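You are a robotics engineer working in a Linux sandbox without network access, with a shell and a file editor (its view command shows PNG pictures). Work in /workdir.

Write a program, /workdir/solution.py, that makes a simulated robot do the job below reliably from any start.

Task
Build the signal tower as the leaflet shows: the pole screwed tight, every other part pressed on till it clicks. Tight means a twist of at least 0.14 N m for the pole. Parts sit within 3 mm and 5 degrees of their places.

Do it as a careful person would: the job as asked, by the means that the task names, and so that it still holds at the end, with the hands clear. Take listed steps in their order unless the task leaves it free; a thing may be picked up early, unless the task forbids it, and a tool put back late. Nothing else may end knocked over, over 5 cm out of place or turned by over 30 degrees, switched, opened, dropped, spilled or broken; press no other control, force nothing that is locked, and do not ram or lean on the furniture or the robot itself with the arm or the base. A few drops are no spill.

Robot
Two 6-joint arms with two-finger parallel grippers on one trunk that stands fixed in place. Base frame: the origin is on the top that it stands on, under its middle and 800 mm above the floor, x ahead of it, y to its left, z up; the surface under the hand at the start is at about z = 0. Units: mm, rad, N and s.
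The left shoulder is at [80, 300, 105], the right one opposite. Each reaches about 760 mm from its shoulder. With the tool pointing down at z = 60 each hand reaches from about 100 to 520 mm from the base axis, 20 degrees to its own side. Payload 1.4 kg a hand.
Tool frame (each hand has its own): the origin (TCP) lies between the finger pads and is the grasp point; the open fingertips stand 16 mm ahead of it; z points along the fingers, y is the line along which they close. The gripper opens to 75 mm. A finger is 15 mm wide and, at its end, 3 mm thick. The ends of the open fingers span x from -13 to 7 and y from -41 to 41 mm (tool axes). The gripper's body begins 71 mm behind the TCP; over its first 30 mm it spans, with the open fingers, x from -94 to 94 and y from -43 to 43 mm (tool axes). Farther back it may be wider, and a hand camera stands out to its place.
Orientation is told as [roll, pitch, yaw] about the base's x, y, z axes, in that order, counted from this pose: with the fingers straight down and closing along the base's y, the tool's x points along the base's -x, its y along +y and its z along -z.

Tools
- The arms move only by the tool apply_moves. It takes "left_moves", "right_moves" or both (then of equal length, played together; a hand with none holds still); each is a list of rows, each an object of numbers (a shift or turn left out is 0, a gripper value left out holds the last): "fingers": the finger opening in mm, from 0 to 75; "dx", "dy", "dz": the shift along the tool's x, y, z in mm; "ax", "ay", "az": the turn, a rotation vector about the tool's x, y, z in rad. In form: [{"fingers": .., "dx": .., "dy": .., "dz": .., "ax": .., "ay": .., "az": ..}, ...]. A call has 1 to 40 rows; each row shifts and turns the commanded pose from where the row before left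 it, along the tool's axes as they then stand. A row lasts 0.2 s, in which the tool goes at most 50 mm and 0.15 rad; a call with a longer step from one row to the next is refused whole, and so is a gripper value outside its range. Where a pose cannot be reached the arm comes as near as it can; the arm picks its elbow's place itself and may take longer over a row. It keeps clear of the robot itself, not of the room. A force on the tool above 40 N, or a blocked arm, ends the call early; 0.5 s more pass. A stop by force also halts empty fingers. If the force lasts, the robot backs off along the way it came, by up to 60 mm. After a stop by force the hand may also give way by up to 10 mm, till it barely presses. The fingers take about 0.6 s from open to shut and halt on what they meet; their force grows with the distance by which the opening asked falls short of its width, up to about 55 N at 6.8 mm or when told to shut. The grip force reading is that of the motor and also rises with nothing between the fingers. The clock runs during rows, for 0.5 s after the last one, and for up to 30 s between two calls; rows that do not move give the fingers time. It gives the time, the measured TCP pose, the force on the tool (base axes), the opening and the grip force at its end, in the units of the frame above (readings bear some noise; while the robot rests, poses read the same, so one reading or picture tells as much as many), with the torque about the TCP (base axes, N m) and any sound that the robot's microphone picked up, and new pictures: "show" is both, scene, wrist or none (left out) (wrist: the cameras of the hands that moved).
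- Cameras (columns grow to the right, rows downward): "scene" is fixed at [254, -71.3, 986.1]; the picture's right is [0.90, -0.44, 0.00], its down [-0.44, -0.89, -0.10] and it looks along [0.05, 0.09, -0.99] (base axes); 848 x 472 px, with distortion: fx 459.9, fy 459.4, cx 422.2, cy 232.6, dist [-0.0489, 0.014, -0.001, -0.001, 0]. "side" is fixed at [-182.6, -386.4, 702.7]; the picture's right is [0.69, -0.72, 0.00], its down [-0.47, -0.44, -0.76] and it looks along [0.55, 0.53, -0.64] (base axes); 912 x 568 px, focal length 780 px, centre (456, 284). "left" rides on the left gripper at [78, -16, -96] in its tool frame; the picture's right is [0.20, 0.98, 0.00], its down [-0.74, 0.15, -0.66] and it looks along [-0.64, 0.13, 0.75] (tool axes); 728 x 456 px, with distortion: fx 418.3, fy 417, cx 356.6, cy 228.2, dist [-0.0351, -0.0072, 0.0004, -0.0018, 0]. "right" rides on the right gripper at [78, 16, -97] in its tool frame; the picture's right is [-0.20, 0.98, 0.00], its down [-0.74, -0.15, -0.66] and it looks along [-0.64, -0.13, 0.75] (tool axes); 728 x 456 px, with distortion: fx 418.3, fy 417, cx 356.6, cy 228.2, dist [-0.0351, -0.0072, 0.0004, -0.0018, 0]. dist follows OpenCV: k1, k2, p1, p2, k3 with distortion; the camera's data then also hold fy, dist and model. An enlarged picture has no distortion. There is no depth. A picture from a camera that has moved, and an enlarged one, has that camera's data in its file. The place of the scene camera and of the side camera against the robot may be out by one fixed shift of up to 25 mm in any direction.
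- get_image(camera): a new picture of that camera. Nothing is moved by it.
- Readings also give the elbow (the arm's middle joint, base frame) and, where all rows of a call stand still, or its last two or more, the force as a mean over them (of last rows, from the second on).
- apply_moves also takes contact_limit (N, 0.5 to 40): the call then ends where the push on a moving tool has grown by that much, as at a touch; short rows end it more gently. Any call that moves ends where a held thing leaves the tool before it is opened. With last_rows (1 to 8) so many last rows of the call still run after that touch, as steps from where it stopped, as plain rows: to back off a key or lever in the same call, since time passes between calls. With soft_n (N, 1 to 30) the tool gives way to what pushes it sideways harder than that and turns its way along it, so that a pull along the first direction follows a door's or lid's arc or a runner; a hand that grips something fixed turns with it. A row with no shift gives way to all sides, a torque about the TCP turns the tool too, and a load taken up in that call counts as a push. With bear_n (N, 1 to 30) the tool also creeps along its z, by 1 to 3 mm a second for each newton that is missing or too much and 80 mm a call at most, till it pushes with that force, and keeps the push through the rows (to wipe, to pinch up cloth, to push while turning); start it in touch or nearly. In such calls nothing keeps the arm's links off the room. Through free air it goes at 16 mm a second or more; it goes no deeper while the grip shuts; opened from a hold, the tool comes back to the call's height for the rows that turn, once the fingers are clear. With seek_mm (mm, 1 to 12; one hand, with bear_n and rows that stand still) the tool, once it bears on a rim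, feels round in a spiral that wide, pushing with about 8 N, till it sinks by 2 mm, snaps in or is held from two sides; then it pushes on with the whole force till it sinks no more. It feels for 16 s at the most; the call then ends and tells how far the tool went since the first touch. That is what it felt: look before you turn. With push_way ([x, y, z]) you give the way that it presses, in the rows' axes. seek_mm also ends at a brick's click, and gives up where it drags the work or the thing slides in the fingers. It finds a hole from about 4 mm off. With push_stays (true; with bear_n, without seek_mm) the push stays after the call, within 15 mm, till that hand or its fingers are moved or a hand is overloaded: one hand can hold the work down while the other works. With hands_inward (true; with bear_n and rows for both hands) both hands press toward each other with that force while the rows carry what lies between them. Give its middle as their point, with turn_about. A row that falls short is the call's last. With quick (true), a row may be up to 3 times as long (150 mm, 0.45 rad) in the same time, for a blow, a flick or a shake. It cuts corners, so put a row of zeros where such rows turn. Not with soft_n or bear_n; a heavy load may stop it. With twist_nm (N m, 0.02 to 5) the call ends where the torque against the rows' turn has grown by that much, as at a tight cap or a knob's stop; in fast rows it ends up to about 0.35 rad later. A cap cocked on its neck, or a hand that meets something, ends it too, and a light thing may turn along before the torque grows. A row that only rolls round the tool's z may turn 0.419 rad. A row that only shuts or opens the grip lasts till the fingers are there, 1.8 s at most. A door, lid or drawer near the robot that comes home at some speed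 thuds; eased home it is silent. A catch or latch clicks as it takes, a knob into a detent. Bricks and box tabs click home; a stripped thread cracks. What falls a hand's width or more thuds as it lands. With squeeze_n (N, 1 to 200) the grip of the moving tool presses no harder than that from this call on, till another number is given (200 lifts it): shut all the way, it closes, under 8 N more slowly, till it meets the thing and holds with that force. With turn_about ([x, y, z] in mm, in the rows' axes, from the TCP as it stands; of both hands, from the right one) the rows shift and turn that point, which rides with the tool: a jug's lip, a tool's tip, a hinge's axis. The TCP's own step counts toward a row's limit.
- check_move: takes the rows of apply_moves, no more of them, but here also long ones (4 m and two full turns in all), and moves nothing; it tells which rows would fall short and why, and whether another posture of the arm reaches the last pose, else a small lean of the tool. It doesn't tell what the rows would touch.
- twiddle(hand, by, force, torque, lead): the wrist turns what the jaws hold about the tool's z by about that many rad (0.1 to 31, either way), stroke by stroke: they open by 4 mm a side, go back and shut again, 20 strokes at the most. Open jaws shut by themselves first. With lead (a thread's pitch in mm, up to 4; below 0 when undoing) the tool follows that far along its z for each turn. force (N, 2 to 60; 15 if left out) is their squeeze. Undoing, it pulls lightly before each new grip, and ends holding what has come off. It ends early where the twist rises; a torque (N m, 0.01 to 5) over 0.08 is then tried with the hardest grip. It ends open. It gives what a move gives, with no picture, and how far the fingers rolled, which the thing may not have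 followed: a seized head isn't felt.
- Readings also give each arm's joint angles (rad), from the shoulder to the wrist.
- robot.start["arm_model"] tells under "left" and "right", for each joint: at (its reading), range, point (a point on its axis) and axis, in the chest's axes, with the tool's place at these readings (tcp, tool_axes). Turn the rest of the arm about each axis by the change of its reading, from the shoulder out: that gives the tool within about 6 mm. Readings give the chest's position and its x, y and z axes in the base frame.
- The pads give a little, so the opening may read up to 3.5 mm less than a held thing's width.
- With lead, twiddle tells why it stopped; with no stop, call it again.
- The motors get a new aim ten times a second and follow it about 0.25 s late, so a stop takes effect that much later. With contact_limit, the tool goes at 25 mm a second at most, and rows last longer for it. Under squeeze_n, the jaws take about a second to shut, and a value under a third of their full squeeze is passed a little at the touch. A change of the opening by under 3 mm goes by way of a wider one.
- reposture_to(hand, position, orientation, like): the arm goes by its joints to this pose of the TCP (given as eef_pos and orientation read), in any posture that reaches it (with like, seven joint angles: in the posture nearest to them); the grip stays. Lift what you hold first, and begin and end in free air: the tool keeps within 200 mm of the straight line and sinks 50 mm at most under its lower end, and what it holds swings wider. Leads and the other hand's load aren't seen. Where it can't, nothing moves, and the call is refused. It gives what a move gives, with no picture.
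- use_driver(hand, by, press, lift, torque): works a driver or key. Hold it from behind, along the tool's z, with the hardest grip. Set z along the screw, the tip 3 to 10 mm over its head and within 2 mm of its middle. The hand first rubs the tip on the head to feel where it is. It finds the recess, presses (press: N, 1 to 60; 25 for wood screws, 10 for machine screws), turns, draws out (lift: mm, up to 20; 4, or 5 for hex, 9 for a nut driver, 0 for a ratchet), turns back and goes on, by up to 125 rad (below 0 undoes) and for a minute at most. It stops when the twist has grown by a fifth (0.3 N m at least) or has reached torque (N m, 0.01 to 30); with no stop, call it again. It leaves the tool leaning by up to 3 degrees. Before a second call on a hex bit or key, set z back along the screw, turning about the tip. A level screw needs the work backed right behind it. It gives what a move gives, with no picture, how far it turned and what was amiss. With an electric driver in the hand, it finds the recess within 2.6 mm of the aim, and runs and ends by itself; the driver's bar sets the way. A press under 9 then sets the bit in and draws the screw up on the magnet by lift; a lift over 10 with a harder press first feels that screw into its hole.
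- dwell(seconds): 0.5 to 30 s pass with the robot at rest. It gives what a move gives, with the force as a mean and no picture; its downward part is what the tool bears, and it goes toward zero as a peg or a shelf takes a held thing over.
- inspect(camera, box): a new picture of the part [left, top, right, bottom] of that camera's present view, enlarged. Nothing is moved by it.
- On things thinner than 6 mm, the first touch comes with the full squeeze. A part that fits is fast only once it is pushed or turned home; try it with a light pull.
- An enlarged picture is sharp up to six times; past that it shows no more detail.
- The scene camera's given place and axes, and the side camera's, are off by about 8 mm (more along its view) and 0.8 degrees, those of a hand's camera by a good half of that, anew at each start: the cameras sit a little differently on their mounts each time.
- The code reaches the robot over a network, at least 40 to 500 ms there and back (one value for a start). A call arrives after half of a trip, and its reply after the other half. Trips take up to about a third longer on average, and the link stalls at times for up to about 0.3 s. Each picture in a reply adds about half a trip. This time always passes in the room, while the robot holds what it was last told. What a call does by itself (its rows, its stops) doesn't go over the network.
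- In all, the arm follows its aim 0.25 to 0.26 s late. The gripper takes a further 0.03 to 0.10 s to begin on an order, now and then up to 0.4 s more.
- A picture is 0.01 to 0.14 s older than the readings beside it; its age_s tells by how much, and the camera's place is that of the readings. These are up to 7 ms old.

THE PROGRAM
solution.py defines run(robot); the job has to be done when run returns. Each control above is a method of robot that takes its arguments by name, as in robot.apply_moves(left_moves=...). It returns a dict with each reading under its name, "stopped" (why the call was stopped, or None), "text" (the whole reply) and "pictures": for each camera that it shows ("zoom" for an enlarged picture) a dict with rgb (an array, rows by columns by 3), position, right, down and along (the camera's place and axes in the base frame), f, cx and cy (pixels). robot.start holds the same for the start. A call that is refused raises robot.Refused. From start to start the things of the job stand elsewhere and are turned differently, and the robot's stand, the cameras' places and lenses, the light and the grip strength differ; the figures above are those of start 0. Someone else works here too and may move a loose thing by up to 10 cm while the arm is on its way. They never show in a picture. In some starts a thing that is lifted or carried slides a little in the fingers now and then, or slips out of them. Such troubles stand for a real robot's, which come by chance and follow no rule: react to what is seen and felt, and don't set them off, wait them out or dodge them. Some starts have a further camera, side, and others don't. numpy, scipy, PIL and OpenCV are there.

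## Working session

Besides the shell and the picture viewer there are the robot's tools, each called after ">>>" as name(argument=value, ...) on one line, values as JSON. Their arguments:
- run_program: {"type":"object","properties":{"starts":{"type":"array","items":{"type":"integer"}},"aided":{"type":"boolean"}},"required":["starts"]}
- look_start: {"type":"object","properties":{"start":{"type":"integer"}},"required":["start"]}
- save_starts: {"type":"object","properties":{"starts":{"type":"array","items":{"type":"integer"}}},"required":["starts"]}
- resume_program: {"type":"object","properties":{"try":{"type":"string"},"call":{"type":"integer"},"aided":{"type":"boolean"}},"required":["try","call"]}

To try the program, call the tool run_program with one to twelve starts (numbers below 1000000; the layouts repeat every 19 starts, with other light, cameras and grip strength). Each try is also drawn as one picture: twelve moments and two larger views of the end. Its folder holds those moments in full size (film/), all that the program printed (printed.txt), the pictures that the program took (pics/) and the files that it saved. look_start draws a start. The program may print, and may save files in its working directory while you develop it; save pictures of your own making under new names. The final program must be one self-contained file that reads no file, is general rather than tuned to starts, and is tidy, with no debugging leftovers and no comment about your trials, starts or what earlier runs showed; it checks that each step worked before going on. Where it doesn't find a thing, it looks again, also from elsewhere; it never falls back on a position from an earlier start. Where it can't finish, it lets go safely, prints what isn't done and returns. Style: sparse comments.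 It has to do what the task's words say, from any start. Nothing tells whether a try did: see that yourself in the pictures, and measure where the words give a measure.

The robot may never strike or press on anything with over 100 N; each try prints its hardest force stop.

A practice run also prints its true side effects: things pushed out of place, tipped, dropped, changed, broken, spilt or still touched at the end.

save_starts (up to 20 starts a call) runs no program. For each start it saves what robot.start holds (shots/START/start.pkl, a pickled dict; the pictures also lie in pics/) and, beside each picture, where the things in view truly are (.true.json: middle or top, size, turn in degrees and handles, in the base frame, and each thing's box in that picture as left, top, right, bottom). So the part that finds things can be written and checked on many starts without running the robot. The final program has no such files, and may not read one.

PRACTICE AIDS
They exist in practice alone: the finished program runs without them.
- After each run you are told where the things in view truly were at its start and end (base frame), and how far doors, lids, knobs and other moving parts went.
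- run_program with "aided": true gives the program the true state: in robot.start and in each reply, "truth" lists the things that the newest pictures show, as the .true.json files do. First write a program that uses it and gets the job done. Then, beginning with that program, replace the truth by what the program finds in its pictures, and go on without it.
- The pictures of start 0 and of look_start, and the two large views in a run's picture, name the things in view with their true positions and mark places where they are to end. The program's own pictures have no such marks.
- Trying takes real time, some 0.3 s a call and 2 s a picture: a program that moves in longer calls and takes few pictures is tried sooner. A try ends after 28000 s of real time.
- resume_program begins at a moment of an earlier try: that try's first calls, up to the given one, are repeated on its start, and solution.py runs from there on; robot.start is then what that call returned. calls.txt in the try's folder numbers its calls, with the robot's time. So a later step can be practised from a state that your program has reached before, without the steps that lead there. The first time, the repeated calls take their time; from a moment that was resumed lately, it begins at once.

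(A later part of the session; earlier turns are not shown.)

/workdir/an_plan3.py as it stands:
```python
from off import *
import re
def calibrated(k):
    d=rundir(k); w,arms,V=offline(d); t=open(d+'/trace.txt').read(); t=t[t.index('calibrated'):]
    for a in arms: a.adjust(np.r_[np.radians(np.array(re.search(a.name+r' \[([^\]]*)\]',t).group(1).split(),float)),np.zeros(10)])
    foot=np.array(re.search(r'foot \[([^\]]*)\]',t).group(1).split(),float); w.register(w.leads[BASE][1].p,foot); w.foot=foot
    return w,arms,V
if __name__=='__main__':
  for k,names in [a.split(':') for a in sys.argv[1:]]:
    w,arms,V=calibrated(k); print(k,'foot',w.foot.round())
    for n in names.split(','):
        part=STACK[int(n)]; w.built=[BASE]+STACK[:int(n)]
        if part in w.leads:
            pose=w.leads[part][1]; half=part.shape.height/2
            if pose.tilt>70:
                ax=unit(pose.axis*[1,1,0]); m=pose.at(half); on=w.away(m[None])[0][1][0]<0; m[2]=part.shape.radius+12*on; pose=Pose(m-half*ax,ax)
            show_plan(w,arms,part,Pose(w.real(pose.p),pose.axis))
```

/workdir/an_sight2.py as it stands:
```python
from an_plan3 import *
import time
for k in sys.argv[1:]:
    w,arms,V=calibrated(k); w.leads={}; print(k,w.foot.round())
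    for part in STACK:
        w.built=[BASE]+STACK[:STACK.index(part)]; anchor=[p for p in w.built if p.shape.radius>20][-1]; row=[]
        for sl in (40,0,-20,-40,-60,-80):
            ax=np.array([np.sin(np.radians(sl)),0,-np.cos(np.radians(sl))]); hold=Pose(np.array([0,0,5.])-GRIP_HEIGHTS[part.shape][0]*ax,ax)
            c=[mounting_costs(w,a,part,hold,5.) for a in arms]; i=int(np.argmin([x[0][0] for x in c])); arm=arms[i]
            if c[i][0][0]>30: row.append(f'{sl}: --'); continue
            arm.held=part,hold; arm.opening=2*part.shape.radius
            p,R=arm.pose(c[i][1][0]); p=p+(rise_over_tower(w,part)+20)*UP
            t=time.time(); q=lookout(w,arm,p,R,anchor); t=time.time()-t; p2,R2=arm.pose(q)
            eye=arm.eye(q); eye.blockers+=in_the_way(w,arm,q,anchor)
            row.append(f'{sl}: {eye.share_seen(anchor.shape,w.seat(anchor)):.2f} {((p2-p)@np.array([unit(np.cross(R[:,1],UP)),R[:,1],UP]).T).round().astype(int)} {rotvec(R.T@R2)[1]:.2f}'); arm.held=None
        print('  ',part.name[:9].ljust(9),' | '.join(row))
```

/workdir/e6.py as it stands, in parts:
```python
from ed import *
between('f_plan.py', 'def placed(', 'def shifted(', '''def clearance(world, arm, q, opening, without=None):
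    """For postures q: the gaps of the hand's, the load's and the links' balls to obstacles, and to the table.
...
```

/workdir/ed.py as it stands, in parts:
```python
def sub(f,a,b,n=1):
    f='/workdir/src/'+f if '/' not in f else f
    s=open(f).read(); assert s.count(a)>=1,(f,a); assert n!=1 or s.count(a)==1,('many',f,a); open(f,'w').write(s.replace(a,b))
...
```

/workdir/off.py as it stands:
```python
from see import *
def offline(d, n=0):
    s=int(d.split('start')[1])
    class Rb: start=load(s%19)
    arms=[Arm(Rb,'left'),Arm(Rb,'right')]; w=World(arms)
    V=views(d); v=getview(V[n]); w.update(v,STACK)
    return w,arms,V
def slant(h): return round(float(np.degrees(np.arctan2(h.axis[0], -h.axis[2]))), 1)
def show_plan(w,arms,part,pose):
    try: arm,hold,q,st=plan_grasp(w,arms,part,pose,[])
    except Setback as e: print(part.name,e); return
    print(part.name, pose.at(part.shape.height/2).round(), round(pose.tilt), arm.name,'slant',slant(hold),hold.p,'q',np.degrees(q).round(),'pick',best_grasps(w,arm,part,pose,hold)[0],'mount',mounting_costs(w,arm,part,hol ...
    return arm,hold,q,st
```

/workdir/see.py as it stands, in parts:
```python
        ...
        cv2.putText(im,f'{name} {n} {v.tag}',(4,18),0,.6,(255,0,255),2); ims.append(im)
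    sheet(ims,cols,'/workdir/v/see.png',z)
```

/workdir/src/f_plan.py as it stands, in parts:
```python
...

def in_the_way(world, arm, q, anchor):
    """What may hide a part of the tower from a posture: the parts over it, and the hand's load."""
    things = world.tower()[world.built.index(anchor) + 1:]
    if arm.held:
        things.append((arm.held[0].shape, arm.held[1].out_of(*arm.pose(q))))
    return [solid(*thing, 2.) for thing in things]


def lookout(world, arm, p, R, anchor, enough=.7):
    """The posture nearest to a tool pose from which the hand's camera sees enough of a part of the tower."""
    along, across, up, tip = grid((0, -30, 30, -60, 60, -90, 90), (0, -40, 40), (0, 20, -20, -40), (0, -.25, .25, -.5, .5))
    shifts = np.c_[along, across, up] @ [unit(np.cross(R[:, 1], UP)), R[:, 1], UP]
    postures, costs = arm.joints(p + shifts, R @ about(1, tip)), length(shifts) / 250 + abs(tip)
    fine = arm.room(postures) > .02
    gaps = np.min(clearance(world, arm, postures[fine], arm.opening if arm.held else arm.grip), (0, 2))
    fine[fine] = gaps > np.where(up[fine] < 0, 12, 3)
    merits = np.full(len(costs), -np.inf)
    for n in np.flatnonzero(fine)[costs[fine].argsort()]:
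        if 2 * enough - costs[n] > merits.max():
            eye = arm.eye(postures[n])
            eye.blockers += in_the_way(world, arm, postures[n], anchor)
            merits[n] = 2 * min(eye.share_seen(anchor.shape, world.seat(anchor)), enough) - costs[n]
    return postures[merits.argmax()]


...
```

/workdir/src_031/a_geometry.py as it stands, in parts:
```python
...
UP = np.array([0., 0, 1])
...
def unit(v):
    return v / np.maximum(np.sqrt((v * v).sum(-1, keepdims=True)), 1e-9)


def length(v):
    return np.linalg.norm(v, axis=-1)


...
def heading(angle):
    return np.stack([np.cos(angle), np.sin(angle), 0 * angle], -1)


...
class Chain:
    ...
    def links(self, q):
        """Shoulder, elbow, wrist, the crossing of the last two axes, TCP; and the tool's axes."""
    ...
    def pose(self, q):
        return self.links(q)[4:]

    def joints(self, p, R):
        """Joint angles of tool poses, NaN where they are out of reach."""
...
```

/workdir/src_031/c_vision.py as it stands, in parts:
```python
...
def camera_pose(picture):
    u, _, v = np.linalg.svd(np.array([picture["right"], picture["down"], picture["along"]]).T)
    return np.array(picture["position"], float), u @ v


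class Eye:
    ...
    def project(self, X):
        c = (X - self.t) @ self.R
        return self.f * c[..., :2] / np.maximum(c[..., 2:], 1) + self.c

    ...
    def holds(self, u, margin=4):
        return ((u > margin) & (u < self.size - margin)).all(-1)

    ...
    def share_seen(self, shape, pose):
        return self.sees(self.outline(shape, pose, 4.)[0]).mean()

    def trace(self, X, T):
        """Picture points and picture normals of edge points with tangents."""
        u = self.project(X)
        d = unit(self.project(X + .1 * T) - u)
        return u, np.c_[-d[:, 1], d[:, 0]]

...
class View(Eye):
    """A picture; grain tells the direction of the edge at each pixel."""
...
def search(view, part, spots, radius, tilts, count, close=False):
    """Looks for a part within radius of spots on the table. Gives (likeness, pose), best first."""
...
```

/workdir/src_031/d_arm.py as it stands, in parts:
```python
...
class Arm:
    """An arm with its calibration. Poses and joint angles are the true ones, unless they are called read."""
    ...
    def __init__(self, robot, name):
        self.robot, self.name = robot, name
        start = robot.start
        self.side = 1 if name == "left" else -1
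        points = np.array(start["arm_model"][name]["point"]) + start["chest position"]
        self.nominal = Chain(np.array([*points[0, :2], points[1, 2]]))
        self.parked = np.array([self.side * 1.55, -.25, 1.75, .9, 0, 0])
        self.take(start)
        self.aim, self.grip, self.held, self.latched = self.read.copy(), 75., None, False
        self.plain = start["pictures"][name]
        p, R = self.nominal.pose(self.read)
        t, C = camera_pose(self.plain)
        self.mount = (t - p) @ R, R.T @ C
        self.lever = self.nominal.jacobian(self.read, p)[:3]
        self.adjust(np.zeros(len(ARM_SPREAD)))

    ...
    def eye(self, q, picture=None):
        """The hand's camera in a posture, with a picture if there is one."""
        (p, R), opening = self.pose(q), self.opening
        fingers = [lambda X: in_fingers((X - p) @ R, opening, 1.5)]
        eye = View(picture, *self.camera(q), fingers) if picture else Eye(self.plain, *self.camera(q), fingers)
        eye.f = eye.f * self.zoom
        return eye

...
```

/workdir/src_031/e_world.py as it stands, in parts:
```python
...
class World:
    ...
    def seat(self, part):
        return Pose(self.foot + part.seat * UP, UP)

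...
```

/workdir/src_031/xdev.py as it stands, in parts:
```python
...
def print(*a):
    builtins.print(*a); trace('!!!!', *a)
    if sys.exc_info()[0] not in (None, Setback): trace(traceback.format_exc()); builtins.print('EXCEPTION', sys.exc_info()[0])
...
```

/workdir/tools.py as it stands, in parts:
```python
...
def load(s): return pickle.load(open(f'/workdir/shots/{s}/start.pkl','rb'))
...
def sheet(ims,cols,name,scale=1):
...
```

```bash
cd /workdir && export OMP_NUM_THREADS=1 OPENBLAS_NUM_THREADS=1 && cat > /tmp/e.py <<'EOF'
from ed import *
sub('f_plan.py','anchor, enough=.7):','anchor):')
sub('f_plan.py','length(shifts) / 250 + abs(tip)','length(shifts) / 250 + abs(tip) + .1 * (up < 0)')
sub('f_plan.py','if 2 * enough - costs[n] > merits.max():','if .7 - costs[n] > merits.max():')
sub('f_plan.py','''            merits[n] = 2 * min(eye.share_seen(anchor.shape, world.seat(anchor)), enough) - costs[n]
''','''            merits[n] = np.interp(eye.share_seen(anchor.shape, world.seat(anchor)), [0, .45, .7], [-1, .45, .7]) - costs[n]
''')
EOF
python /tmp/e.py; python an_sight2.py 31_47 31_55; W=220 ./tr.sh 31 47 "!!!!" 0 0;  W=220 ./tr.sh 31 55 "!!!!" 0 0;  W=220 ./tr.sh 31 44 "!!!!" 0 0
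```

```text
31_47 [279.  17.   0.]
   pole      40: 0.83 [30  0  0] 0.00 | 0: 0.62 [-30   0   0] 0.00 | -20: 0.78 [-30  40   0] -0.00 | -40: 0.48 [0 0 0] 0.00 | -60: -- | -80: --
   terminal  40: 0.45 [ 30 -40   0] 0.00 | 0: 0.46 [0 0 0] 0.25 | -20: 0.59 [-60  40   0] 0.00 | -40: 0.63 [-60  40 -40] -0.00 | -60: 0.62 [-90  40 -40] 0.00 | -80: --
   green lam 40: 0.80 [  0 -40   0] -0.00 | 0: -- | -20: 0.92 [0 0 0] 0.00 | -40: 0.69 [0 0 0] 0.00 | -60: 0.62 [0 0 0] -0.00 | -80: 0.62 [0 0 0] -0.00
   green len 40: 0.81 [ 60 -40   0] 0.00 | 0: -- | -20: 0.66 [-30   0  20] 0.00 | -40: 0.69 [-60   0   0] -0.00 | -60: 0.63 [-30  40 -20] -0.00 | -80: 0.64 [-30  40 -20] -0.00
   yellow la 40: 0.66 [30  0  0] -0.00 | 0: -- | -20: 0.88 [0 0 0] -0.00 | -40: 0.79 [0 0 0] 0.00 | -60: 0.76 [0 0 0] -0.00 | -80: 0.60 [0 0 0] 0.00
   yellow le 40: 0.79 [ 60 -40   0] -0.00 | 0: -- | -20: 0.55 [0 0 0] -0.00 | -40: 0.57 [-30   0   0] -0.00 | -60: 0.59 [-30  40 -20] -0.00 | -80: 0.62 [-30 -40 -20] 0.00
   red lamp  40: 0.66 [30  0  0] -0.00 | 0: -- | -20: -- | -40: 0.79 [0 0 0] 0.00 | -60: 0.76 [0 0 0] 0.00 | -80: 0.60 [0 0 0] 0.00
   red lens  40: 0.73 [ 60 -40 -20] -0.00 | 0: -- | -20: -- | -40: 0.57 [-30   0   0] 0.00 | -60: 0.59 [-30  40 -20] -0.00 | -80: 0.62 [-30 -40 -20] 0.00
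   top cover 40: -- | 0: -- | -20: -- | -40: -- | -60: -- | -80: 0.70 [-30 -40   0] -0.00
31_55 [293.  27.   0.]
   pole      40: 0.82 [30  0  0] -0.00 | 0: 0.62 [-30   0   0] -0.00 | -20: 0.76 [-30 -40   0] 0.00 | -40: 0.48 [0 0 0] -0.00 | -60: -- | -80: --
   terminal  40: 0.44 [30 40  0] -0.00 | 0: 0.45 [0 0 0] 0.25 | -20: 0.59 [-60 -40   0] -0.00 | -40: 0.62 [-60 -40 -40] -0.00 | -60: 0.61 [-90  40 -40] 0.00 | -80: --
   green lam 40: 0.68 [30  0  0] -0.00 | 0: -- | -20: 0.90 [0 0 0] 0.00 | -40: 0.70 [0 0 0] 0.00 | -60: 0.61 [0 0 0] 0.00 | -80: 0.61 [0 0 0] 0.00
   green len 40: 0.81 [60 40  0] -0.00 | 0: -- | -20: 0.66 [-30   0  20] 0.00 | -40: 0.66 [-60   0   0] 0.00 | -60: 0.74 [-60  40 -20] 0.00 | -80: 0.63 [-30  40 -20] 0.00
   yellow la 40: 0.70 [30  0  0] 0.00 | 0: -- | -20: 0.88 [0 0 0] 0.00 | -40: 0.80 [0 0 0] 0.00 | -60: 0.75 [0 0 0] 0.00 | -80: 0.60 [0 0 0] 0.00
   yellow le 40: 0.80 [60 40  0] -0.00 | 0: -- | -20: 0.53 [0 0 0] 0.00 | -40: 0.58 [-30   0   0] -0.00 | -60: 0.70 [-60  40 -40] -0.00 | -80: 0.64 [-30  40 -20] -0.00
   red lamp  40: 0.67 [30  0  0] -0.00 | 0: -- | -20: -- | -40: 0.80 [0 0 0] 0.00 | -60: 0.75 [0 0 0] 0.00 | -80: 0.60 [0 0 0] 0.00
   red lens  40: 0.73 [ 60  40 -20] 0.00 | 0: -- | -20: -- | -40: 0.58 [-30   0   0] -0.00 | -60: 0.70 [-60  40 -40] 0.00 | -80: 0.64 [-30  40 -20] -0.00
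   top cover 40: -- | 0: -- | -20: -- | -40: -- | -60: -- | -80: 0.71 [-30  40   0] -0.00
!!!! putting on the pole: stopped in row 5 (right hand): the held thing left the tool; the commanded pose is now the measured one
!!!! putting on the pole: TEST DROP at [326. 138. 131.]
!!!! putting on the pole: TEST DROP at [269. 7. 121.]
```

```bash
cd /workdir && cat tr.sh; for s in 47 55 44; do echo == $s; grep -n '!!!!' runs/031_start$s/trace.txt | cut -c1-140; done
```

```text
#!/bin/bash
# tr.sh RUN START [from-pattern] [n]
f=$(ls -d runs/$(printf %03d $1)_start$2)/trace.txt
if [ -n "$3" ]; then grep -m1 -n -- "$3" $f | cut -d: -f1 | { read n; sed -n "$((n-${5:-0})),$((n+${4:-40}))p" $f; }; else cat $f; fi | sed -E 's/ +/ /g; s/\[ /[/g; s/ \]/]/g' | cut -c1-${W:-190}
== 47
63:!!!! putting on the pole: stopped in row 5 (right hand): the held thing left the tool; the commanded pose is now the measured one
89:!!!! putting on the pole: TEST DROP at [176. 164.  99.]
363:!!!! putting on the green lens: TEST DROP at [371. -70. 189.]
395:!!!! putting on the green lens: the fingers met something
447:!!!! putting on the green lens: the tower is not where it was
454:!!!! putting on the green lens: the tower is not where it was
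569:!!!! putting on the green lens: it doesn't go in
787:!!!! putting on the top cover: TEST DROP at [276.  20. 327.]
904:!!!! The tower is built.
== 55
60:!!!! putting on the pole: TEST DROP at [326. 138. 131.]
284:!!!! putting on the terminal unit: TEST DROP at [282.  69. 163.]
420:!!!! putting on the green lens: TEST DROP at [286. -41. 222.]
476:!!!! putting on the green lens: the tower is not where it was
483:!!!! putting on the green lens: the tower is not where it was
515:!!!! putting on the green lens: the tower is not where it was
552:!!!! putting on the yellow lamp: TEST DROP at [398. 227.  84.]
586:!!!! putting on the yellow lamp: the fingers met something
655:!!!! putting on the yellow lens: TEST DROP at [276.  52. 241.]
749:!!!! putting on the red lamp: the fingers met something
809:!!!! putting on the red lens: TEST DROP at [401. -75. 129.]
869:!!!! putting on the top cover: TEST DROP at [306. 198.  75.]
916:!!!! The tower is built.
== 44
60:!!!! putting on the pole: TEST DROP at [269.   7. 121.]
106:!!!! putting on the pole: it is no longer there
307:!!!! putting on the terminal unit: TEST DROP at [280. 164.  77.]
329:!!!! putting on the terminal unit: it is not in sight
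385:!!!! putting on the green lamp: TEST DROP at [226.  55. 157.]
630:!!!! putting on the top cover: TEST DROP at [195. 196.  75.]
678:!!!! The tower is built.
```

```bash
cd /workdir && f(){ sed -n "$2p" runs/031_start$1/trace.txt | sed -E 's/ +/ /g; s/\[ /[/g; s/ \]/]/g' | cut -c1-${W:-200}; }; f 47 370,446; echo; f 47 476,500
```

```text
 #448 907s l inspect<locate [292.6 73.3 180.2] lag [-2 14 4 7 -10 0] F [-0.1, 0.7, -0.4] Mz -0.02 op 74.8 0.1 
 view 73 search green lens 4.5s [(-0.02, 47), (-0.02, 33), (-0.07, 45), (-0.09, 20), (-0.14, 46)]
 view 73 refind green lens 3.6s [-12. 1. -47.3] turned 12.7 edges 0.54 like -0.04
 inspect green lens None truth (array([300., -192., 39.]), 170)
 #451 929s l make_way<inspect [47.5 633. 236.4] lag [9 -11 -8 -8 3 -11] F [-0.4, 0.3, -1.6] Mz 0.0 op 74.8 0.0 
 #453 936s r inspect<locate [302.8 -225.9 103.6] lag [10 5 19 -15 7 1] F [0.1, 0.1, 1.0] Mz -0.01 op 75.0 0.0 
 view 74 search green lens 5.4s [(0.61, 170), (0.53, 10), (0.51, 10), (0.44, 15), (0.33, 176)]
 view 74 refind green lens 2.3s [2.2 2.5 5.5] turned 5.7 edges 0.81 like 0.67
 #456 958s r inspect<locate [257. -163.9 88.6] lag [-2 1 15 -17 -4 2] F [0.2, 0.5, 0.5] Mz 0.01 op 75.0 0.1 
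 view 75 search green lens 3.3s [(0.48, 17), (0.46, 18), (0.39, 87), (0.37, 94), (0.31, 19)]
 view 75 refind green lens 1.9s [10.8 -6.5 -4.] turned 5.2 edges 0.66 like 0.59
 #459 979s r make_way<inspect [65.1 -620.1 226.] lag [-10 7 -11 -14 8 6] F [0.8, 0.3, -1.3] Mz -0.03 op 75.0 0.1 
 #461 988s l inspect<locate [341.7 -109.1 104.6] lag [2 14 -12 -9 -11 -13] F [-1.9, 2.2, -1.4] Mz 0.01 op 74.8 0.0 
 view 76 search green lens 3.6s [(0.54, 171), (0.31, 10), (0.25, 15), (0.19, 52), (0.16, 46)]
 view 76 refind green lens 1.2s [3.8 0.4 4.4] turned 1.6 edges 0.72 like 0.58
 inspect green lens (array([304.6, -194.3, 40.4]), 170, array([1.7, 1.4, 8.7])) truth (array([300., -192., 39.]), 170)
 plan green lens 3.9s right slant -140.0 [14.8 0. -7.6] q [-11. 3. 136. 48. 41. -95.] pick [0.9] mount [inf] ('staging', array([420. , 36. , 24.5]), array([0., 1., 0.]))
 #464 1027s l make_way<can_grasp [46.9 634.6 241.7] lag [10 -10 4 -7 2 7] F [0.6, 1.6, 1.2] Mz -0.04 op 74.8 0.1 
 #467 1033s r approach<fetch [305.3 -239.8 92.4] lag [5 2 12 -3 7 -2] F [-0.9, -0.2, 0.6] Mz 0.01 op 64.0 0.1 
 view 77 refind green lens 0.5s [-3.7 0.5 -0.9] turned 0.9 edges 0.86 like 0.79
 #471 1036s r pick<fetch [297.9 -218.4 63.7] lag [14 2 6 -10 9 -16] F [-0.1, -0.6, 0.4] Mz 0.02 op 64.0 0.2 
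 #472 1037s r pick<fetch [300.8 -218.9 66.4] lag [12 -14 -8 -5 8 -15] F [0.5, -1.2, -0.6] Mz 0.0 op 64.0 0.2 
 #473 1039s r pick<fetch [302.9 -196.5 58.8] lag [4 11 34 -51 -35 9] F [0.8, -0.5, 9.7] Mz 0.02 op 64.0 0.1 
 #474 1040s r pick<fetch [302.8 -196.8 59.2] lag [-2 13 31 -48 -45 22] F [0.7, -0.1, 8.2] Mz 0.0 op 64.0 0.2 
 #475 1041s r pick<fetch [302.6 -196.8 59.1] lag [0 19 29 -45 -47 21] F [0.5, -0.4, 10.6] Mz 0.0 op 64.0 0.0 
!!!! putting on the green lens: the fingers met something
 #476 1043s r recover<persist [302.4 -196.4 59.1] lag [-2 19 28 -44 -47 22] F [1.1, -0.1, 9.6] Mz -0.05 op 74.8 0.1 
 #478 1045s r back_off<recover [300.2 -235. 99.1] lag [-4 -6 -12 8 -4 5] F [-1.7, 0.7, -0.8] Mz 0.0 op 74.8 0.1 
 #479 1049s r make_way<survey [62.6 -622.7 223.5] lag [6 1 -18 0 -12 -3] F [-0.1, -0.4, 1.0] Mz -0.03 op 74.8 0.0 
 survey view 78 3s foot [282.1 15.8 0.] leaflet [525. 32. 0.] gain (1.014-0.017j)
 yellow lamp 0.57 [456 317] 89 | yellow lens 0.70 [187 -125] 95 | red lamp 0.76 [277 135] 2 | red lens 0.84 [457 -91] 15 | top cover 0.80 [271 254] 22 | green lens 0.75 [305 -194] 176 | foot 0.90 [273
 #486 1061s r inspect<locate [269.9 -209.7 90.9] lag [13 -21 18 -2 -1 -6] F [0.5, 1.5, 0.5] Mz -0.06 op 74.8 0.0 
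 view 79 search green lens 3.8s [(0.63, 170), (0.44, 14), (0.32, 67), (0.29, 178), (0.29, 71)]
 view 79 refind green lens 1.2s [2. 1.7 6.1] turned 5.9 edges 0.83 like 0.67
 #489 1074s r inspect<locate [298.3 -183. 109.1] lag [-9 12 -11 5 4 -4] F [-1.5, 0.2, -0.4] Mz 0.0 op 74.8 0.1 
 view 80 search green lens 3.7s [(0.76, 169), (0.67, 5), (0.64, 7), (0.47, 177), (0.41, 91)]
 view 80 refind green lens 0.8s [-1.2 -2.9 0.1] turned 1.0 edges 0.82 like 0.80
 inspect green lens (array([302.1, -194.2, 39.6]), 170, array([-2.5, 0.2, 7.9])) truth (array([300., -192., 39.]), 170)
 plan green lens 5.4s left slant 120.0 [-19.9 0. -1.5] q [-61. 30. 100. -3. -2. 7.] pick [1.1] mount [inf] ('staging', array([220.8, 112. , 24.5]), array([-0.9, -0.5, 0.]))
 #492 1099s r make_way<can_grasp [64.9 -625.2 228.2] lag [-8 -6 3 -6 6 8] F [0.9, -1.3, 1.3] Mz -0.01 op 74.8 0.1 
 #495 1108s l approach<fetch [278.4 -151.7 86.8] lag [8 5 15 -4 -10 -6] F [0.3, -0.8, -0.1] Mz 0.02 op 64.2 0.2 
 view 81 refind green lens 0.7s [8.7 0.9 3.2] turned 0.4 edges 0.73 like 0.50
 #499 1111s l pick<fetch [298.1 -169.5 65.9] lag [6 10 -11 -5 -4 -11] F [-0.8, 1.6, -0.1] Mz 0.04 op 64.2 0.1 
 #500 1113s l pick<fetch [305.7 -188.3 50.9] lag [2 11 -13 -2 1 -9] F [-1.8, 2.8, 0.4] Mz 0.0 op 64.2 0.1 
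 #501 1114s l pick<fetch [306.6 -186.7 50.4] lag [6 3 -3 6 -3 -7] F [0.3, -0.5, 0.6] Mz -0.01 op 64.2 0.0 
 #502 1116s l pick<fetch [307.1 -186.4 50.3] lag [5 3 -2 4 -2 -7] F [-0.7, 0.4, -1.1] Mz 0.05 op 49.3 53.0 
 #503 1117s l pick<fetch [306.9 -186.5 50.5] lag [5 3 -1 4 -3 -7] F [0.1, 0.5, -0.2] Mz 0.01 op 49.3 52.5 
 #505 1119s l back_off<pick [306. -186.3 84.5] lag [0 -23 -6 -1 3 0] F [-0.3, -1.1, -1.1] Mz -0.01 op 49.3 52.9 
 view 82 refind green lens 0.5s [0.2 -0.2 -0.2] turned 0.3 edges 0.74 like 0.57
 view 82 hold [0.1 -1.1 -0.1] slant 120.1 -> 120.4 y -0.2 edges 0.74
 #507 1126s l put_down<fetch [208.9 104.2 67.6] lag [1 9 20 -16 -17 -3] F [-0.9, 0.1, 0.7] Mz -0.03 op 49.3 53.2 
 #509 1130s l put_down<fetch [204.2 103.5 34.2] lag [4 14 12 -18 -2 -2] F [0.5, 0.4, 2.9] Mz -0.01 op 49.3 53.0 
 #510 1132s l let_go<put_down [204. 103.8 31.5] lag [4 9 8 -10 -4 -1] F [-0.8, -0.3, 1.8] Mz 0.01 op 64.3 0.0 
 #512 1133s l back_off<let_go [227.3 118.4 78.5] lag [4 -11 -15 6 5 -9] F [-0.2, 0.2, -0.6] Mz 0.01 op 64.3 0.1 
 #513 1137s l inspect<fetch [183.1 115.7 92.6] lag [-1 -6 5 -5 5 -8] F [1.3, -0.6, 0.5] Mz 0.01 op 74.9 0.0 
 view 83 search green lens 4.3s [(0.67, 92), (0.67, 92), (0.62, 46), (0.45, 87), (0.32, 41)]
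 view 83 refind green lens 1.7s [-3.4 5.1 2.1] turned 2.6 edges 0.69 like 0.67
 #516 1153s l inspect<fetch [218.2 121.2 95.] lag [8 9 8 -3 -6 -2] F [-0.6, -0.6, 0.1] Mz -0.04 op 74.9 0.0 
 view 84 search green lens 3.8s [(0.79, 90), (0.79, 90), (0.56, 87), (0.54, 87), (0.47, 86)]
 view 84 refind green lens 0.9s [-2.3 1.7 -0.5] turned 2.4 edges 0.81 like 0.79
 inspect green lens (array([194.6, 106.1, 27.9]), 90, array([-5.4, 6.1, 3.4])) truth (array([190., 106., 25.]), 90)
 plan green lens 1.4s left slant -80.0 [22.7 0. 9.] q [-71. -14. 143. 39. 13. -79.] pick [0.3] mount [2.] None
 #520 1175s l approach<fetch [180.4 111.7 89.3] lag [-10 -5 22 -9 9 -1] F [0.4, 0.1, 1.4] Mz 0.02 op 64.3 0.0 
 view 85 refind green lens 0.7s [0.6 -2.7 -0.5] turned 0.9 edges 0.80 like 0.72
 #524 1179s l pick<fetch [186.8 108.5 56.] lag [10 6 14 -14 -8 -14] F [-0.8, 0.2, 0.5] Mz 0.0 op 64.3 0.0 
 #525 1180s l pick<fetch [193.9 105.9 30.4] lag [10 4 8 -7 -11 -12] F [-0.5, -0.3, 0.9] Mz 0.03 op 64.3 0.0 
 #526 1182s l pick<fetch [194.9 106.9 31.] lag [0 -14 -13 4 -5 -6] F [-0.9, -0.2, -0.3] Mz 0.0 op 64.3 0.0 
 #527 1183s l pick<fetch [195.2 102.7 33.8] lag [-3 -2 -10 2 1 -2] F [0.9, -0.1, -0.7] Mz 0.0 op 64.3 0.1 
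 #528 1184s l pick<fetch [195.7 102.7 33.9] lag [-6 -3 -9 1 2 6] F [0.5, 0.6, 0.7] Mz -0.03 op 49.3 53.1 
 #529 1186s l pick<fetch [195.7 102.7 34.] lag [-6 -3 -9 1 2 6] F [0.1, 1.3, -1.0] Mz -0.01 op 49.3 52.2 
 #531 1188s l back_off<pick [195.3 105.3 74.1] lag [-2 -1 -17 3 1 3] F [0.8, 0.6, -0.5] Mz 0.0 op 49.3 52.9 
 view 86 refind green lens 0.7s [-0.5 -0.2 1.8] turned 1.4 edges 0.74 like 0.68
 view 86 hold [-0.6 2.5 2.4] slant -80.1 -> -81.5 y -0.2 edges 0.74
 #533 1196s l sight_tower<mount [273.1 19.9 180.7] lag [4 13 8 -22 3 9] F [0.0, -0.9, 0.4] Mz 0.0 op 49.3 53.4 
 view 87 refind green lens 1.3s [-0. -0.2 0.5] turned 1.2 edges 0.70 like 0.58
 view 87 hold [0.1 0.1 0.] slant -81.5 -> -80.3 y -0.1 edges 0.70
 view 88 refind terminal unit 0.6s [0. 0. 0.] turned 0.0 edges 0.00 like 0.00

 view 94 refind green lens 0.5s [-0.8 0.6 0.7] turned 0.2 edges 0.86 like 0.60
 view 94 hold [-0.9 0.2 0.7] slant 50.2 -> 50.0 y 0.6 edges 0.86
 #575 1281s r sight_tower<mount [244.3 65.4 183.1] lag [1 -2 28 -23 17 0] F [0.3, -0.3, -0.1] Mz 0.01 op 48.6 52.0 
 view 95 refind green lens 0.5s [-5. 0.5 2.6] turned 1.6 edges 0.75 like 0.59
 view 95 hold [-5.4 -0.1 2.1] slant 50.0 -> 48.4 y 0.5 edges 0.75
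 view 96 refind terminal unit 1.5s [11.8 1.8 0.4] turned 0.2 edges 0.51 like 0.10
 #579 1287s r mount<add [282.9 15.9 175.8] lag [-7 13 -16 11 13 13] F [-1.4, -0.9, -0.6] Mz 0.0 op 48.6 51.7 
 target [283.7 16. 137.4] entry 5.0
 #580 1289s r feel_home<feel_home [282.9 16.1 147.] lag [-5 13 11 -10 6 9] F [0.0, 0.5, 1.2] Mz 0.01 op 48.6 51.7 
 #581 1290s r feel_home<feel_home [282.5 17.7 145.9] lag [-3 21 16 -12 -24 8] F [-0.1, -0.4, 3.2] Mz 0.01 op 48.6 51.9 
 #582 1292s r feel_home<feel_home [280.8 19.1 143.8] lag [-1 29 17 -1 -99 2] F [-0.6, 0.0, 5.1] Mz 0.07 op 48.6 51.8 
 #583 1293s r feel_home<feel_home [285.6 14.3 147.] lag [-5 5 -7 6 -11 7] F [-2.7, -1.0, -0.8] Mz 0.01 op 48.6 51.8 
 #584 1294s r feel_home<feel_home [284.2 16.5 145.6] lag [1 15 15 -6 -42 5] F [0.8, -0.4, 4.2] Mz 0.02 op 48.6 51.6 
 #585 1296s r feel_home<feel_home [283.3 17.2 144.2] lag [4 25 18 -4 -109 -9] F [0.3, -0.1, 6.5] Mz 0.04 op 48.6 51.8 
 #586 1296s r feel_home<feel_home [279.6 17.9 146.7] lag [5 -15 -13 -7 -21 -9] F [0.1, 0.1, -0.6] Mz 0.0 op 48.6 52.2 
 #587 1298s r feel_home<feel_home [279.5 18.9 141.2] lag [-1 10 16 -27 -23 -4] F [-1.1, -0.4, 0.8] Mz 0.0 op 48.6 52.1 
 #588 1299s r feel_home<feel_home [279.2 18.6 139.5] lag [2 15 27 -15 -85 -7] F [0.1, -1.2, 7.2] Mz -0.01 op 48.6 51.9 
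 #589 1300s r feel_home<feel_home [278.8 18.4 138.5] lag [1 33 34 -3 -143 -7] F [1.3, 0.2, 8.8] Mz 0.0 op 48.6 52.2 
 #590 1302s r feel_home<feel_home [278.2 18.6 137.6] lag [0 52 42 9 -202 -1] F [1.3, -0.5, 13.2] Mz 0.0 op 48.6 52.3 
 #591 1303s r feel_home<feel_home [278. 18.8 136.8] lag [0 70 61 13 -273 -2] F [0.8, 0.0, 16.5] Mz 0.01 op 48.6 51.7 
 #592 1305s r feel_home<feel_home [280.9 17.4 145.] lag [-13 3 -19 -1 -22 1] F [-1.9, 0.1, -0.1] Mz -0.02 op 48.6 51.7 
 #593 1306s r feel_home<feel_home [280.9 17.4 140.7] lag [-12 5 11 -25 -27 -8] F [-0.3, 1.3, 2.6] Mz 0.0 op 48.6 51.5 
 #594 1307s r feel_home<feel_home [279.8 17.6 139.1] lag [2 15 19 -6 -95 -12] F [1.5, 0.3, 6.5] Mz 0.02 op 48.6 51.3 
 #595 1309s r feel_home<feel_home [279.3 18. 138.2] lag [2 27 35 -4 -153 -11] F [0.8, 1.1, 9.9] Mz -0.01 op 48.6 51.8 
 #596 1310s r feel_home<feel_home [279.6 17.5 137.3] lag [5 43 48 -1 -211 -13] F [0.6, 0.9, 11.4] Mz 0.0 op 48.6 51.7 
```

```bash
cd /workdir && cat > an_sight3.py <<'EOF'
import glob,re
import numpy as np
rows=[]
for f in sorted(glob.glob('runs/02[5-9]_*/trace.txt')+glob.glob('runs/03*_*/trace.txt')):
    L=open(f).read().split('\n')
    for i,l in enumerate(L):
        if l.startswith('  target'):
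            v=[x for x in L[i-6:i] if 'refind' in x][-1]; h=next(x for x in L[i:] if 'HOME' in x)
            m=re.search(r'view (\d+) refind (.*?) \S+s \[(.*?)\] turned \S+ edges (\S+) like (\S+)',v); c=re.search(r'HOME (.*) (left|right) calls (\d+) latched (\w+).*slant (\S+)',h)
            rows.append((float(m.group(4)),f[5:-10],m.group(1),m.group(2),np.array(m.group(3).split(),float),float(m.group(5)),c.group(1),int(c.group(3)),c.group(4),c.group(5)))
rows.sort(key=lambda r:r[0]); print(len(rows),np.percentile([r[0] for r in rows],[1,5,10,25,50,75]))
for r in rows[:22]: print(*r)
EOF
python an_sight3.py; f(){ sed -n "$2p" runs/031_start$1/trace.txt | sed -E 's/ +/ /g; s/\[ /[/g; s/ \]/]/g' | cut -c1-${W:-200}; }; f 55 566,586; echo; f 55 735,749
```

```text
277 [0.5576 0.676  0.746  0.79   0.82   0.87  ]
0.51 031_start47 96 terminal unit [11.8  1.8  0.4] 0.1 green lens 84 False 48.4
0.53 031_start47 66 terminal unit [0.9 1.5 2.3] -0.02 green lamp 3 True -69.7
0.55 031_start48 87 terminal unit [ 2.7 -2.2  3. ] 0.04 green lamp 9 True -71.4
0.56 030_start52 110 green lens [5.9 6.4 3.3] 0.23 yellow lens 10 True -69.3
0.56 031_start47 98 terminal unit [-1.1  0.7  0.6] 0.15 green lens 3 True 53.1
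0.6 030_start49 80 green lens [3.  0.2 2.1] 0.2 yellow lamp 9 True -70.5
0.6 031_start47 110 green lens [ 0.6 -1.6  1.4] 0.13 yellow lamp 3 True -72.4
0.6 031_start48 67 foot [ 0.6 -8.1 -0. ] 0.59 terminal unit 54 False -20.1
0.63 025_start11 70 green lens [ 0.7 -0.   1.9] 0.26 yellow lamp 3 True -70.9
0.63 025_start16 84 green lens [10.2  2.9  1.6] 0.27 yellow lens 3 True -60.7
0.64 031_start47 118 green lens [-0.1 -1.8  2.4] 0.09 yellow lens 4 True -82.0
0.64 031_start48 61 foot [ 0.9 -0.3  0.3] 0.64 terminal unit 54 False -20.1
0.65 027_start1 64 green lens [0.5 2.6 0.1] 0.29 yellow lamp 6 True -90.1
0.66 031_start44 84 terminal unit [-0.9 -4.   3.1] 0.36 green lamp 2 True -70.1
0.68 031_start39 80 green lens [ 0.2 -0.6  2.3] 0.33 yellow lamp 2 True -71.1
0.68 031_start47 156 red lens [-2.6  0.9  2.3] 0.36 top cover 3 True -69.4
0.68 031_start48 59 foot [-1.8 -2.9  0.1] 0.68 terminal unit 54 False -20.3
0.7 031_start55 136 green lens [-0.8  0.2  2.7] 0.4 yellow lens 3 True -71.0
0.71 027_start5 62 terminal unit [1.4 1.4 4.2] 0.32 green lens 3 True -80.4
0.72 027_start10 55 terminal unit [-1.7  1.8  2.8] 0.27 green lamp 3 True -79.8
0.72 027_start2 71 green lens [0.9 0.1 0.6] 0.56 yellow lens 3 True -30.1
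0.72 030_start54 223 red lens [6.  2.1 2. ] 0.51 top cover 2 True -40.0
 #674 1608s r inspect<locate [303.9 -6.9 198.7] lag [5 -10 3 5 -12 6] F [1.2, 1.4, 1.1] Mz 0.0 op 74.5 0.0 
 view 111 search yellow lamp 2.8s [(0.24, 57), (0.21, 41), (0.03, 45), (0.03, 45), (-0.05, 45)]
 view 111 refind yellow lamp 0.6s [0. 0. 0.] turned 0.0 edges 0.00 like 0.00
 inspect yellow lamp None truth (array([477., 207., 9.]), 90)
 #677 1632s r make_way<inspect [52.4 -628.2 235.4] lag [3 -6 5 -8 -8 -12] F [0.4, -0.9, 1.5] Mz -0.02 op 74.5 0.0 
 #679 1638s l inspect<locate [342.8 290.7 85.] lag [-8 -4 6 -9 -6 -6] F [0.6, 0.3, 0.4] Mz 0.0 op 75.0 0.0 
 view 112 search yellow lamp 2.9s [(0.52, 87), (0.46, 91), (0.43, 77), (0.41, 70), (0.4, 86)]
 view 112 refind yellow lamp 1.5s [5.7 1.7 -7.7] turned 1.2 edges 0.63 like 0.53
 #682 1650s l inspect<locate [427.5 212.9 107.4] lag [-6 17 -15 7 7 10] F [-1.6, 0.8, 0.1] Mz -0.01 op 75.0 0.0 
 view 113 search yellow lamp 2.7s [(0.8, 90), (0.8, 90), (0.54, 92), (0.53, 41), (0.53, 91)]
 view 113 refind yellow lamp 1.0s [-0.3 1.2 1.] turned 1.1 edges 0.81 like 0.80
 inspect yellow lamp (array([478.8, 207.9, 7.1]), 91, array([5.2, 2.5, -7.5])) truth (array([477., 207., 9.]), 90)
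 plan FORCED endwise yellow lamp left 52.71970353895297 [-12. 19. 109. 22. -1. -1.]
 plan yellow lamp 10.4s left slant 80.0 [-12.8 0. 14.1] q [-14. 36. 80. 64. -11. -90.] pick [20.] mount [inf] ('staging', array([192.2, 66.6, 8.4]), array([0.5, 0.9, 0.]))
 #686 1679s l approach<fetch [480.9 216.9 76.4] lag [3 8 1 -2 -4 -8] F [-1.4, 0.5, -1.1] Mz 0.01 op 31.6 0.0 
 view 114 refind yellow lamp 0.6s [-0.5 1.5 0.6] turned 0.3 edges 0.82 like 0.77
 #690 1682s l pick<fetch [478.1 213.8 43.1] lag [-5 14 2 -5 -4 11] F [0.3, 0.0, 1.1] Mz 0.0 op 31.6 0.0 
 #691 1684s l pick<fetch [474.6 210.4 24.9] lag [-4 27 6 -23 -6 3] F [-1.3, 0.3, 2.5] Mz 0.0 op 31.6 0.1 
 #692 1686s l pick<fetch [474.9 211.7 24.4] lag [1 24 -15 -25 -12 -7] F [-3.0, 0.2, 1.0] Mz 0.01 op 31.6 0.0 
 #693 1687s l pick<fetch [475.2 210.5 24.2] lag [-3 22 -12 -25 -12 -6] F [-2.9, 0.5, 0.9] Mz -0.02 op 31.6 0.0 
!!!! putting on the yellow lamp: the fingers met something

 #866 2095s l let_go<put_down [197.1 -56.1 19.3] lag [2 18 15 -20 0 2] F [-1.2, 3.2, 5.7] Mz -0.05 op 45.9 0.0 
 #868 2097s l back_off<let_go [179.6 -26.6 59.7] lag [-2 -17 7 15 3 1] F [0.2, -0.5, -0.3] Mz -0.04 op 46.2 0.1 
 #869 2100s l inspect<fetch [174.8 -13.9 107.6] lag [5 19 -21 12 -7 -8] F [-0.3, 1.5, -0.9] Mz 0.0 op 75.1 0.0 
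 view 141 search red lamp 3.3s [(0.8, 90), (0.8, 90), (0.8, 90), (0.56, 87), (0.4, 43)]
 view 141 refind red lamp 1.2s [0.6 -2. 1.3] turned 1.0 edges 0.81 like 0.80
 inspect red lamp (array([200.7, -62.2, 9.7]), 90, array([0.7, -2.2, 1.3])) truth (array([193., -57., 9.]), 90)
 plan red lamp 2.2s right slant -100.0 [25.6 0. 7.3] q [55. 8. 120. 44. -4. -26.] pick [0.5] mount [3.9] None
 #872 2118s l make_way<can_grasp [72.1 613.4 222.1] lag [2 -3 4 -12 -1 5] F [0.0, -0.3, 0.6] Mz -0.01 op 75.1 0.0 
 #875 2126s r approach<fetch [197.3 -59.8 81.] lag [-9 10 11 -11 -3 16] F [-0.9, 0.7, -0.1] Mz -0.02 op 32.1 0.0 
 view 142 refind red lamp 0.5s [-2.5 4.7 -0.3] turned 0.4 edges 0.91 like 0.81
 #879 2129s r pick<fetch [199.8 -56.3 44.7] lag [1 12 6 -8 -7 -1] F [0.9, -0.5, 1.5] Mz 0.02 op 32.1 0.0 
 #880 2131s r pick<fetch [207.6 -49.8 29.4] lag [-6 37 15 -5 -2 3] F [-1.5, -0.7, 1.1] Mz -0.01 op 32.1 0.0 ['the right forearm leant on something, up to 8 N']
 #881 2133s r pick<fetch [207.8 -50. 29.3] lag [-3 38 14 13 -4 -6] F [-1.0, 0.2, 1.5] Mz 0.0 op 32.1 0.0 ['the right forearm leant on something, up to 9 N']
 #882 2134s r pick<fetch [207.8 -50.1 29.4] lag [-4 38 13 12 2 -3] F [-0.7, -1.0, 1.1] Mz 0.01 op 32.1 0.1 ['the right forearm leant on something, up to 9 N']
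!!!! putting on the red lamp: the fingers met something
```

```bash
cd /workdir && export OMP_NUM_THREADS=1 OPENBLAS_NUM_THREADS=1 && grep -c "leant" runs/0*/trace.txt | grep -v ":0"; grep -h "leant" runs/0[23]*/trace.txt | sed -E 's/ +/ /g' | cut -c1-200 | head -20; ls runs/031_start55/ runs/031_start55/film; cat > /tmp/a.py <<'EOF'
from an_plan3 import *
w,arms,V=calibrated('31_55'); arm=arms[1]
q=np.radians([55,8,120,44,-4,-26]); p,R=arm.pose(q); print(p)
q=arm.joints(np.array([207.8,-50,29.3]),R); L=arm.chain.links(q); print(np.degrees(q)); print(np.array(L[:5])); print(w.foot)
EOF
cp /tmp/a.py an_x.py; python an_x.py
```

```text
runs/031_start55/trace.txt:5
 #880 2131s r pick<fetch [207.6 -49.8 29.4] lag [-6 37 15 -5 -2 3] F [-1.5, -0.7, 1.1] Mz -0.01 op 32.1 0.0 ['the right forearm leant on something, up to 8 N']
 #881 2133s r pick<fetch [207.8 -50. 29.3] lag [-3 38 14 13 -4 -6] F [-1.0, 0.2, 1.5] Mz 0.0 op 32.1 0.0 ['the right forearm leant on something, up to 9 N']
 #882 2134s r pick<fetch [207.8 -50.1 29.4] lag [-4 38 13 12 2 -3] F [-0.7, -1.0, 1.1] Mz 0.01 op 32.1 0.1 ['the right forearm leant on something, up to 9 N']
 #883 2136s r recover<persist [207.8 -50.1 29.4] lag [-4 38 13 12 2 -3] F [-0.7, -1.4, 1.6] Mz 0.02 op 47.0 0.0 ['the right forearm leant on something, up to 8 N']
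 #885 2138s r back_off<recover [197.2 -55.8 84. ] lag [ 3 -11 -8 4 -9 -4] F [0.0, 0.3, -0.9] Mz 0.02 op 47.0 0.0 ['the right forearm leant on something, up to 8 N']
runs/031_start55/:
calls.txt
film
film.png
marks.pkl
pics
printed.txt
solution.py
trace.txt
views.pkl

runs/031_start55/film:
00_0s.png
01_109s.png
02_162s.png
03_361s.png
04_707s.png
05_925s.png
06_1155s.png
07_1388s.png
08_1789s.png
09_2248s.png
10_2424s.png
11_2630s.png
[207.56 -59.98  19.67]
[ 56.04   8.9  116.57  46.6   -4.14 -27.03]
[[  63.73 -278.09  106.19]
 [  86.55 -244.2   367.01]
 [ 217.47  -49.83  273.71]
 [ 223.17  -41.37  200.42]
 [ 207.8   -50.     29.3 ]]
[293.3  27.1   0. ]
```

View /workdir/start0/pics/000_side.png

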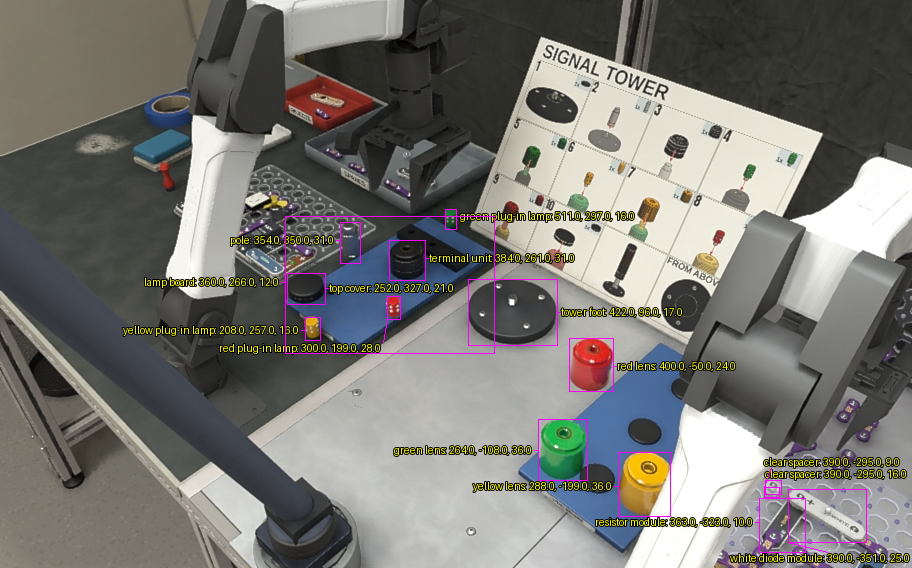

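View /workdir/runs/031_start55/film.png

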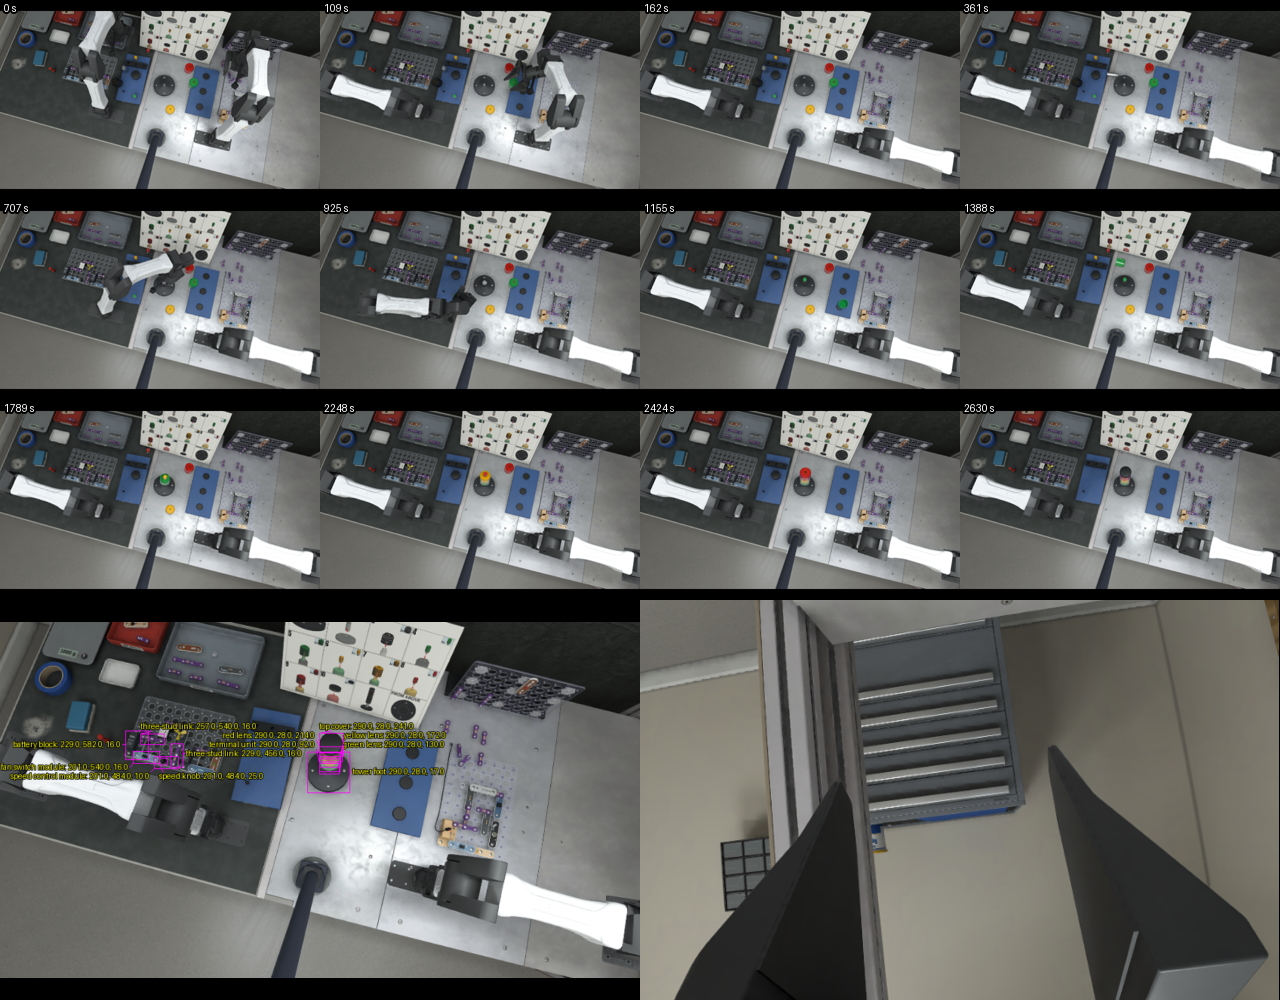

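```bash
cd /workdir && export OMP_NUM_THREADS=1 OPENBLAS_NUM_THREADS=1 && cat > an_x.py <<'EOF'
from see import *
ims=[]
for s in range(39):
    st=load(s)
    class Rb: start=st
    for cam in ('side',):
        if cam not in st['pictures']: continue
        pic=st['pictures'][cam]; v=View(pic,*camera_pose(pic))
        for name in ('left','right'):
            a=Arm(Rb,name); sh,el,wr,cr,p,R=a.chain.links(a.q)
            fw=unit(np.cross(heading(a.q[0]+np.pi/2),unit(wr-cr))); u=v.project(cr)
            side=abs(unit(cr-v.t)@fw)
            if v.holds(u,70) and v.holds(v.project(cr+90*fw),10):
                ims.append((side,s,name,v,cr,wr,fw))
ims.sort(key=lambda x:x[0]); out=[]
for side,s,name,v,cr,wr,fw in ims[:6]:
    z=2.5; im=cv2.resize(v.rgb,None,fx=z,fy=z,interpolation=cv2.INTER_CUBIC); im=(255*(im/255.)**.6).astype(np.uint8)
    for d in range(0,101,20):
        for h in (-30,0,30): cv2.circle(im,tuple(np.int32(v.project(cr+d*fw+h*UP)*z)),2,(255,0,255) if d else (0,255,0),-1)
    cv2.circle(im,tuple(np.int32(v.project(wr)*z)),3,(0,255,0),-1)
    c=np.int32(v.project(cr)*z); im=cv2.getRectSubPix(im,(500,450),(float(c[0]),float(c[1]))); cv2.putText(im,f'{s} {name} {side:.2f}',(4,18),0,.6,(255,0,255),2); out.append(im)
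print(len(ims)); sheet(out,3,'/workdir/v/see.png',1)
EOF
python an_x.py
```

```text
58
```

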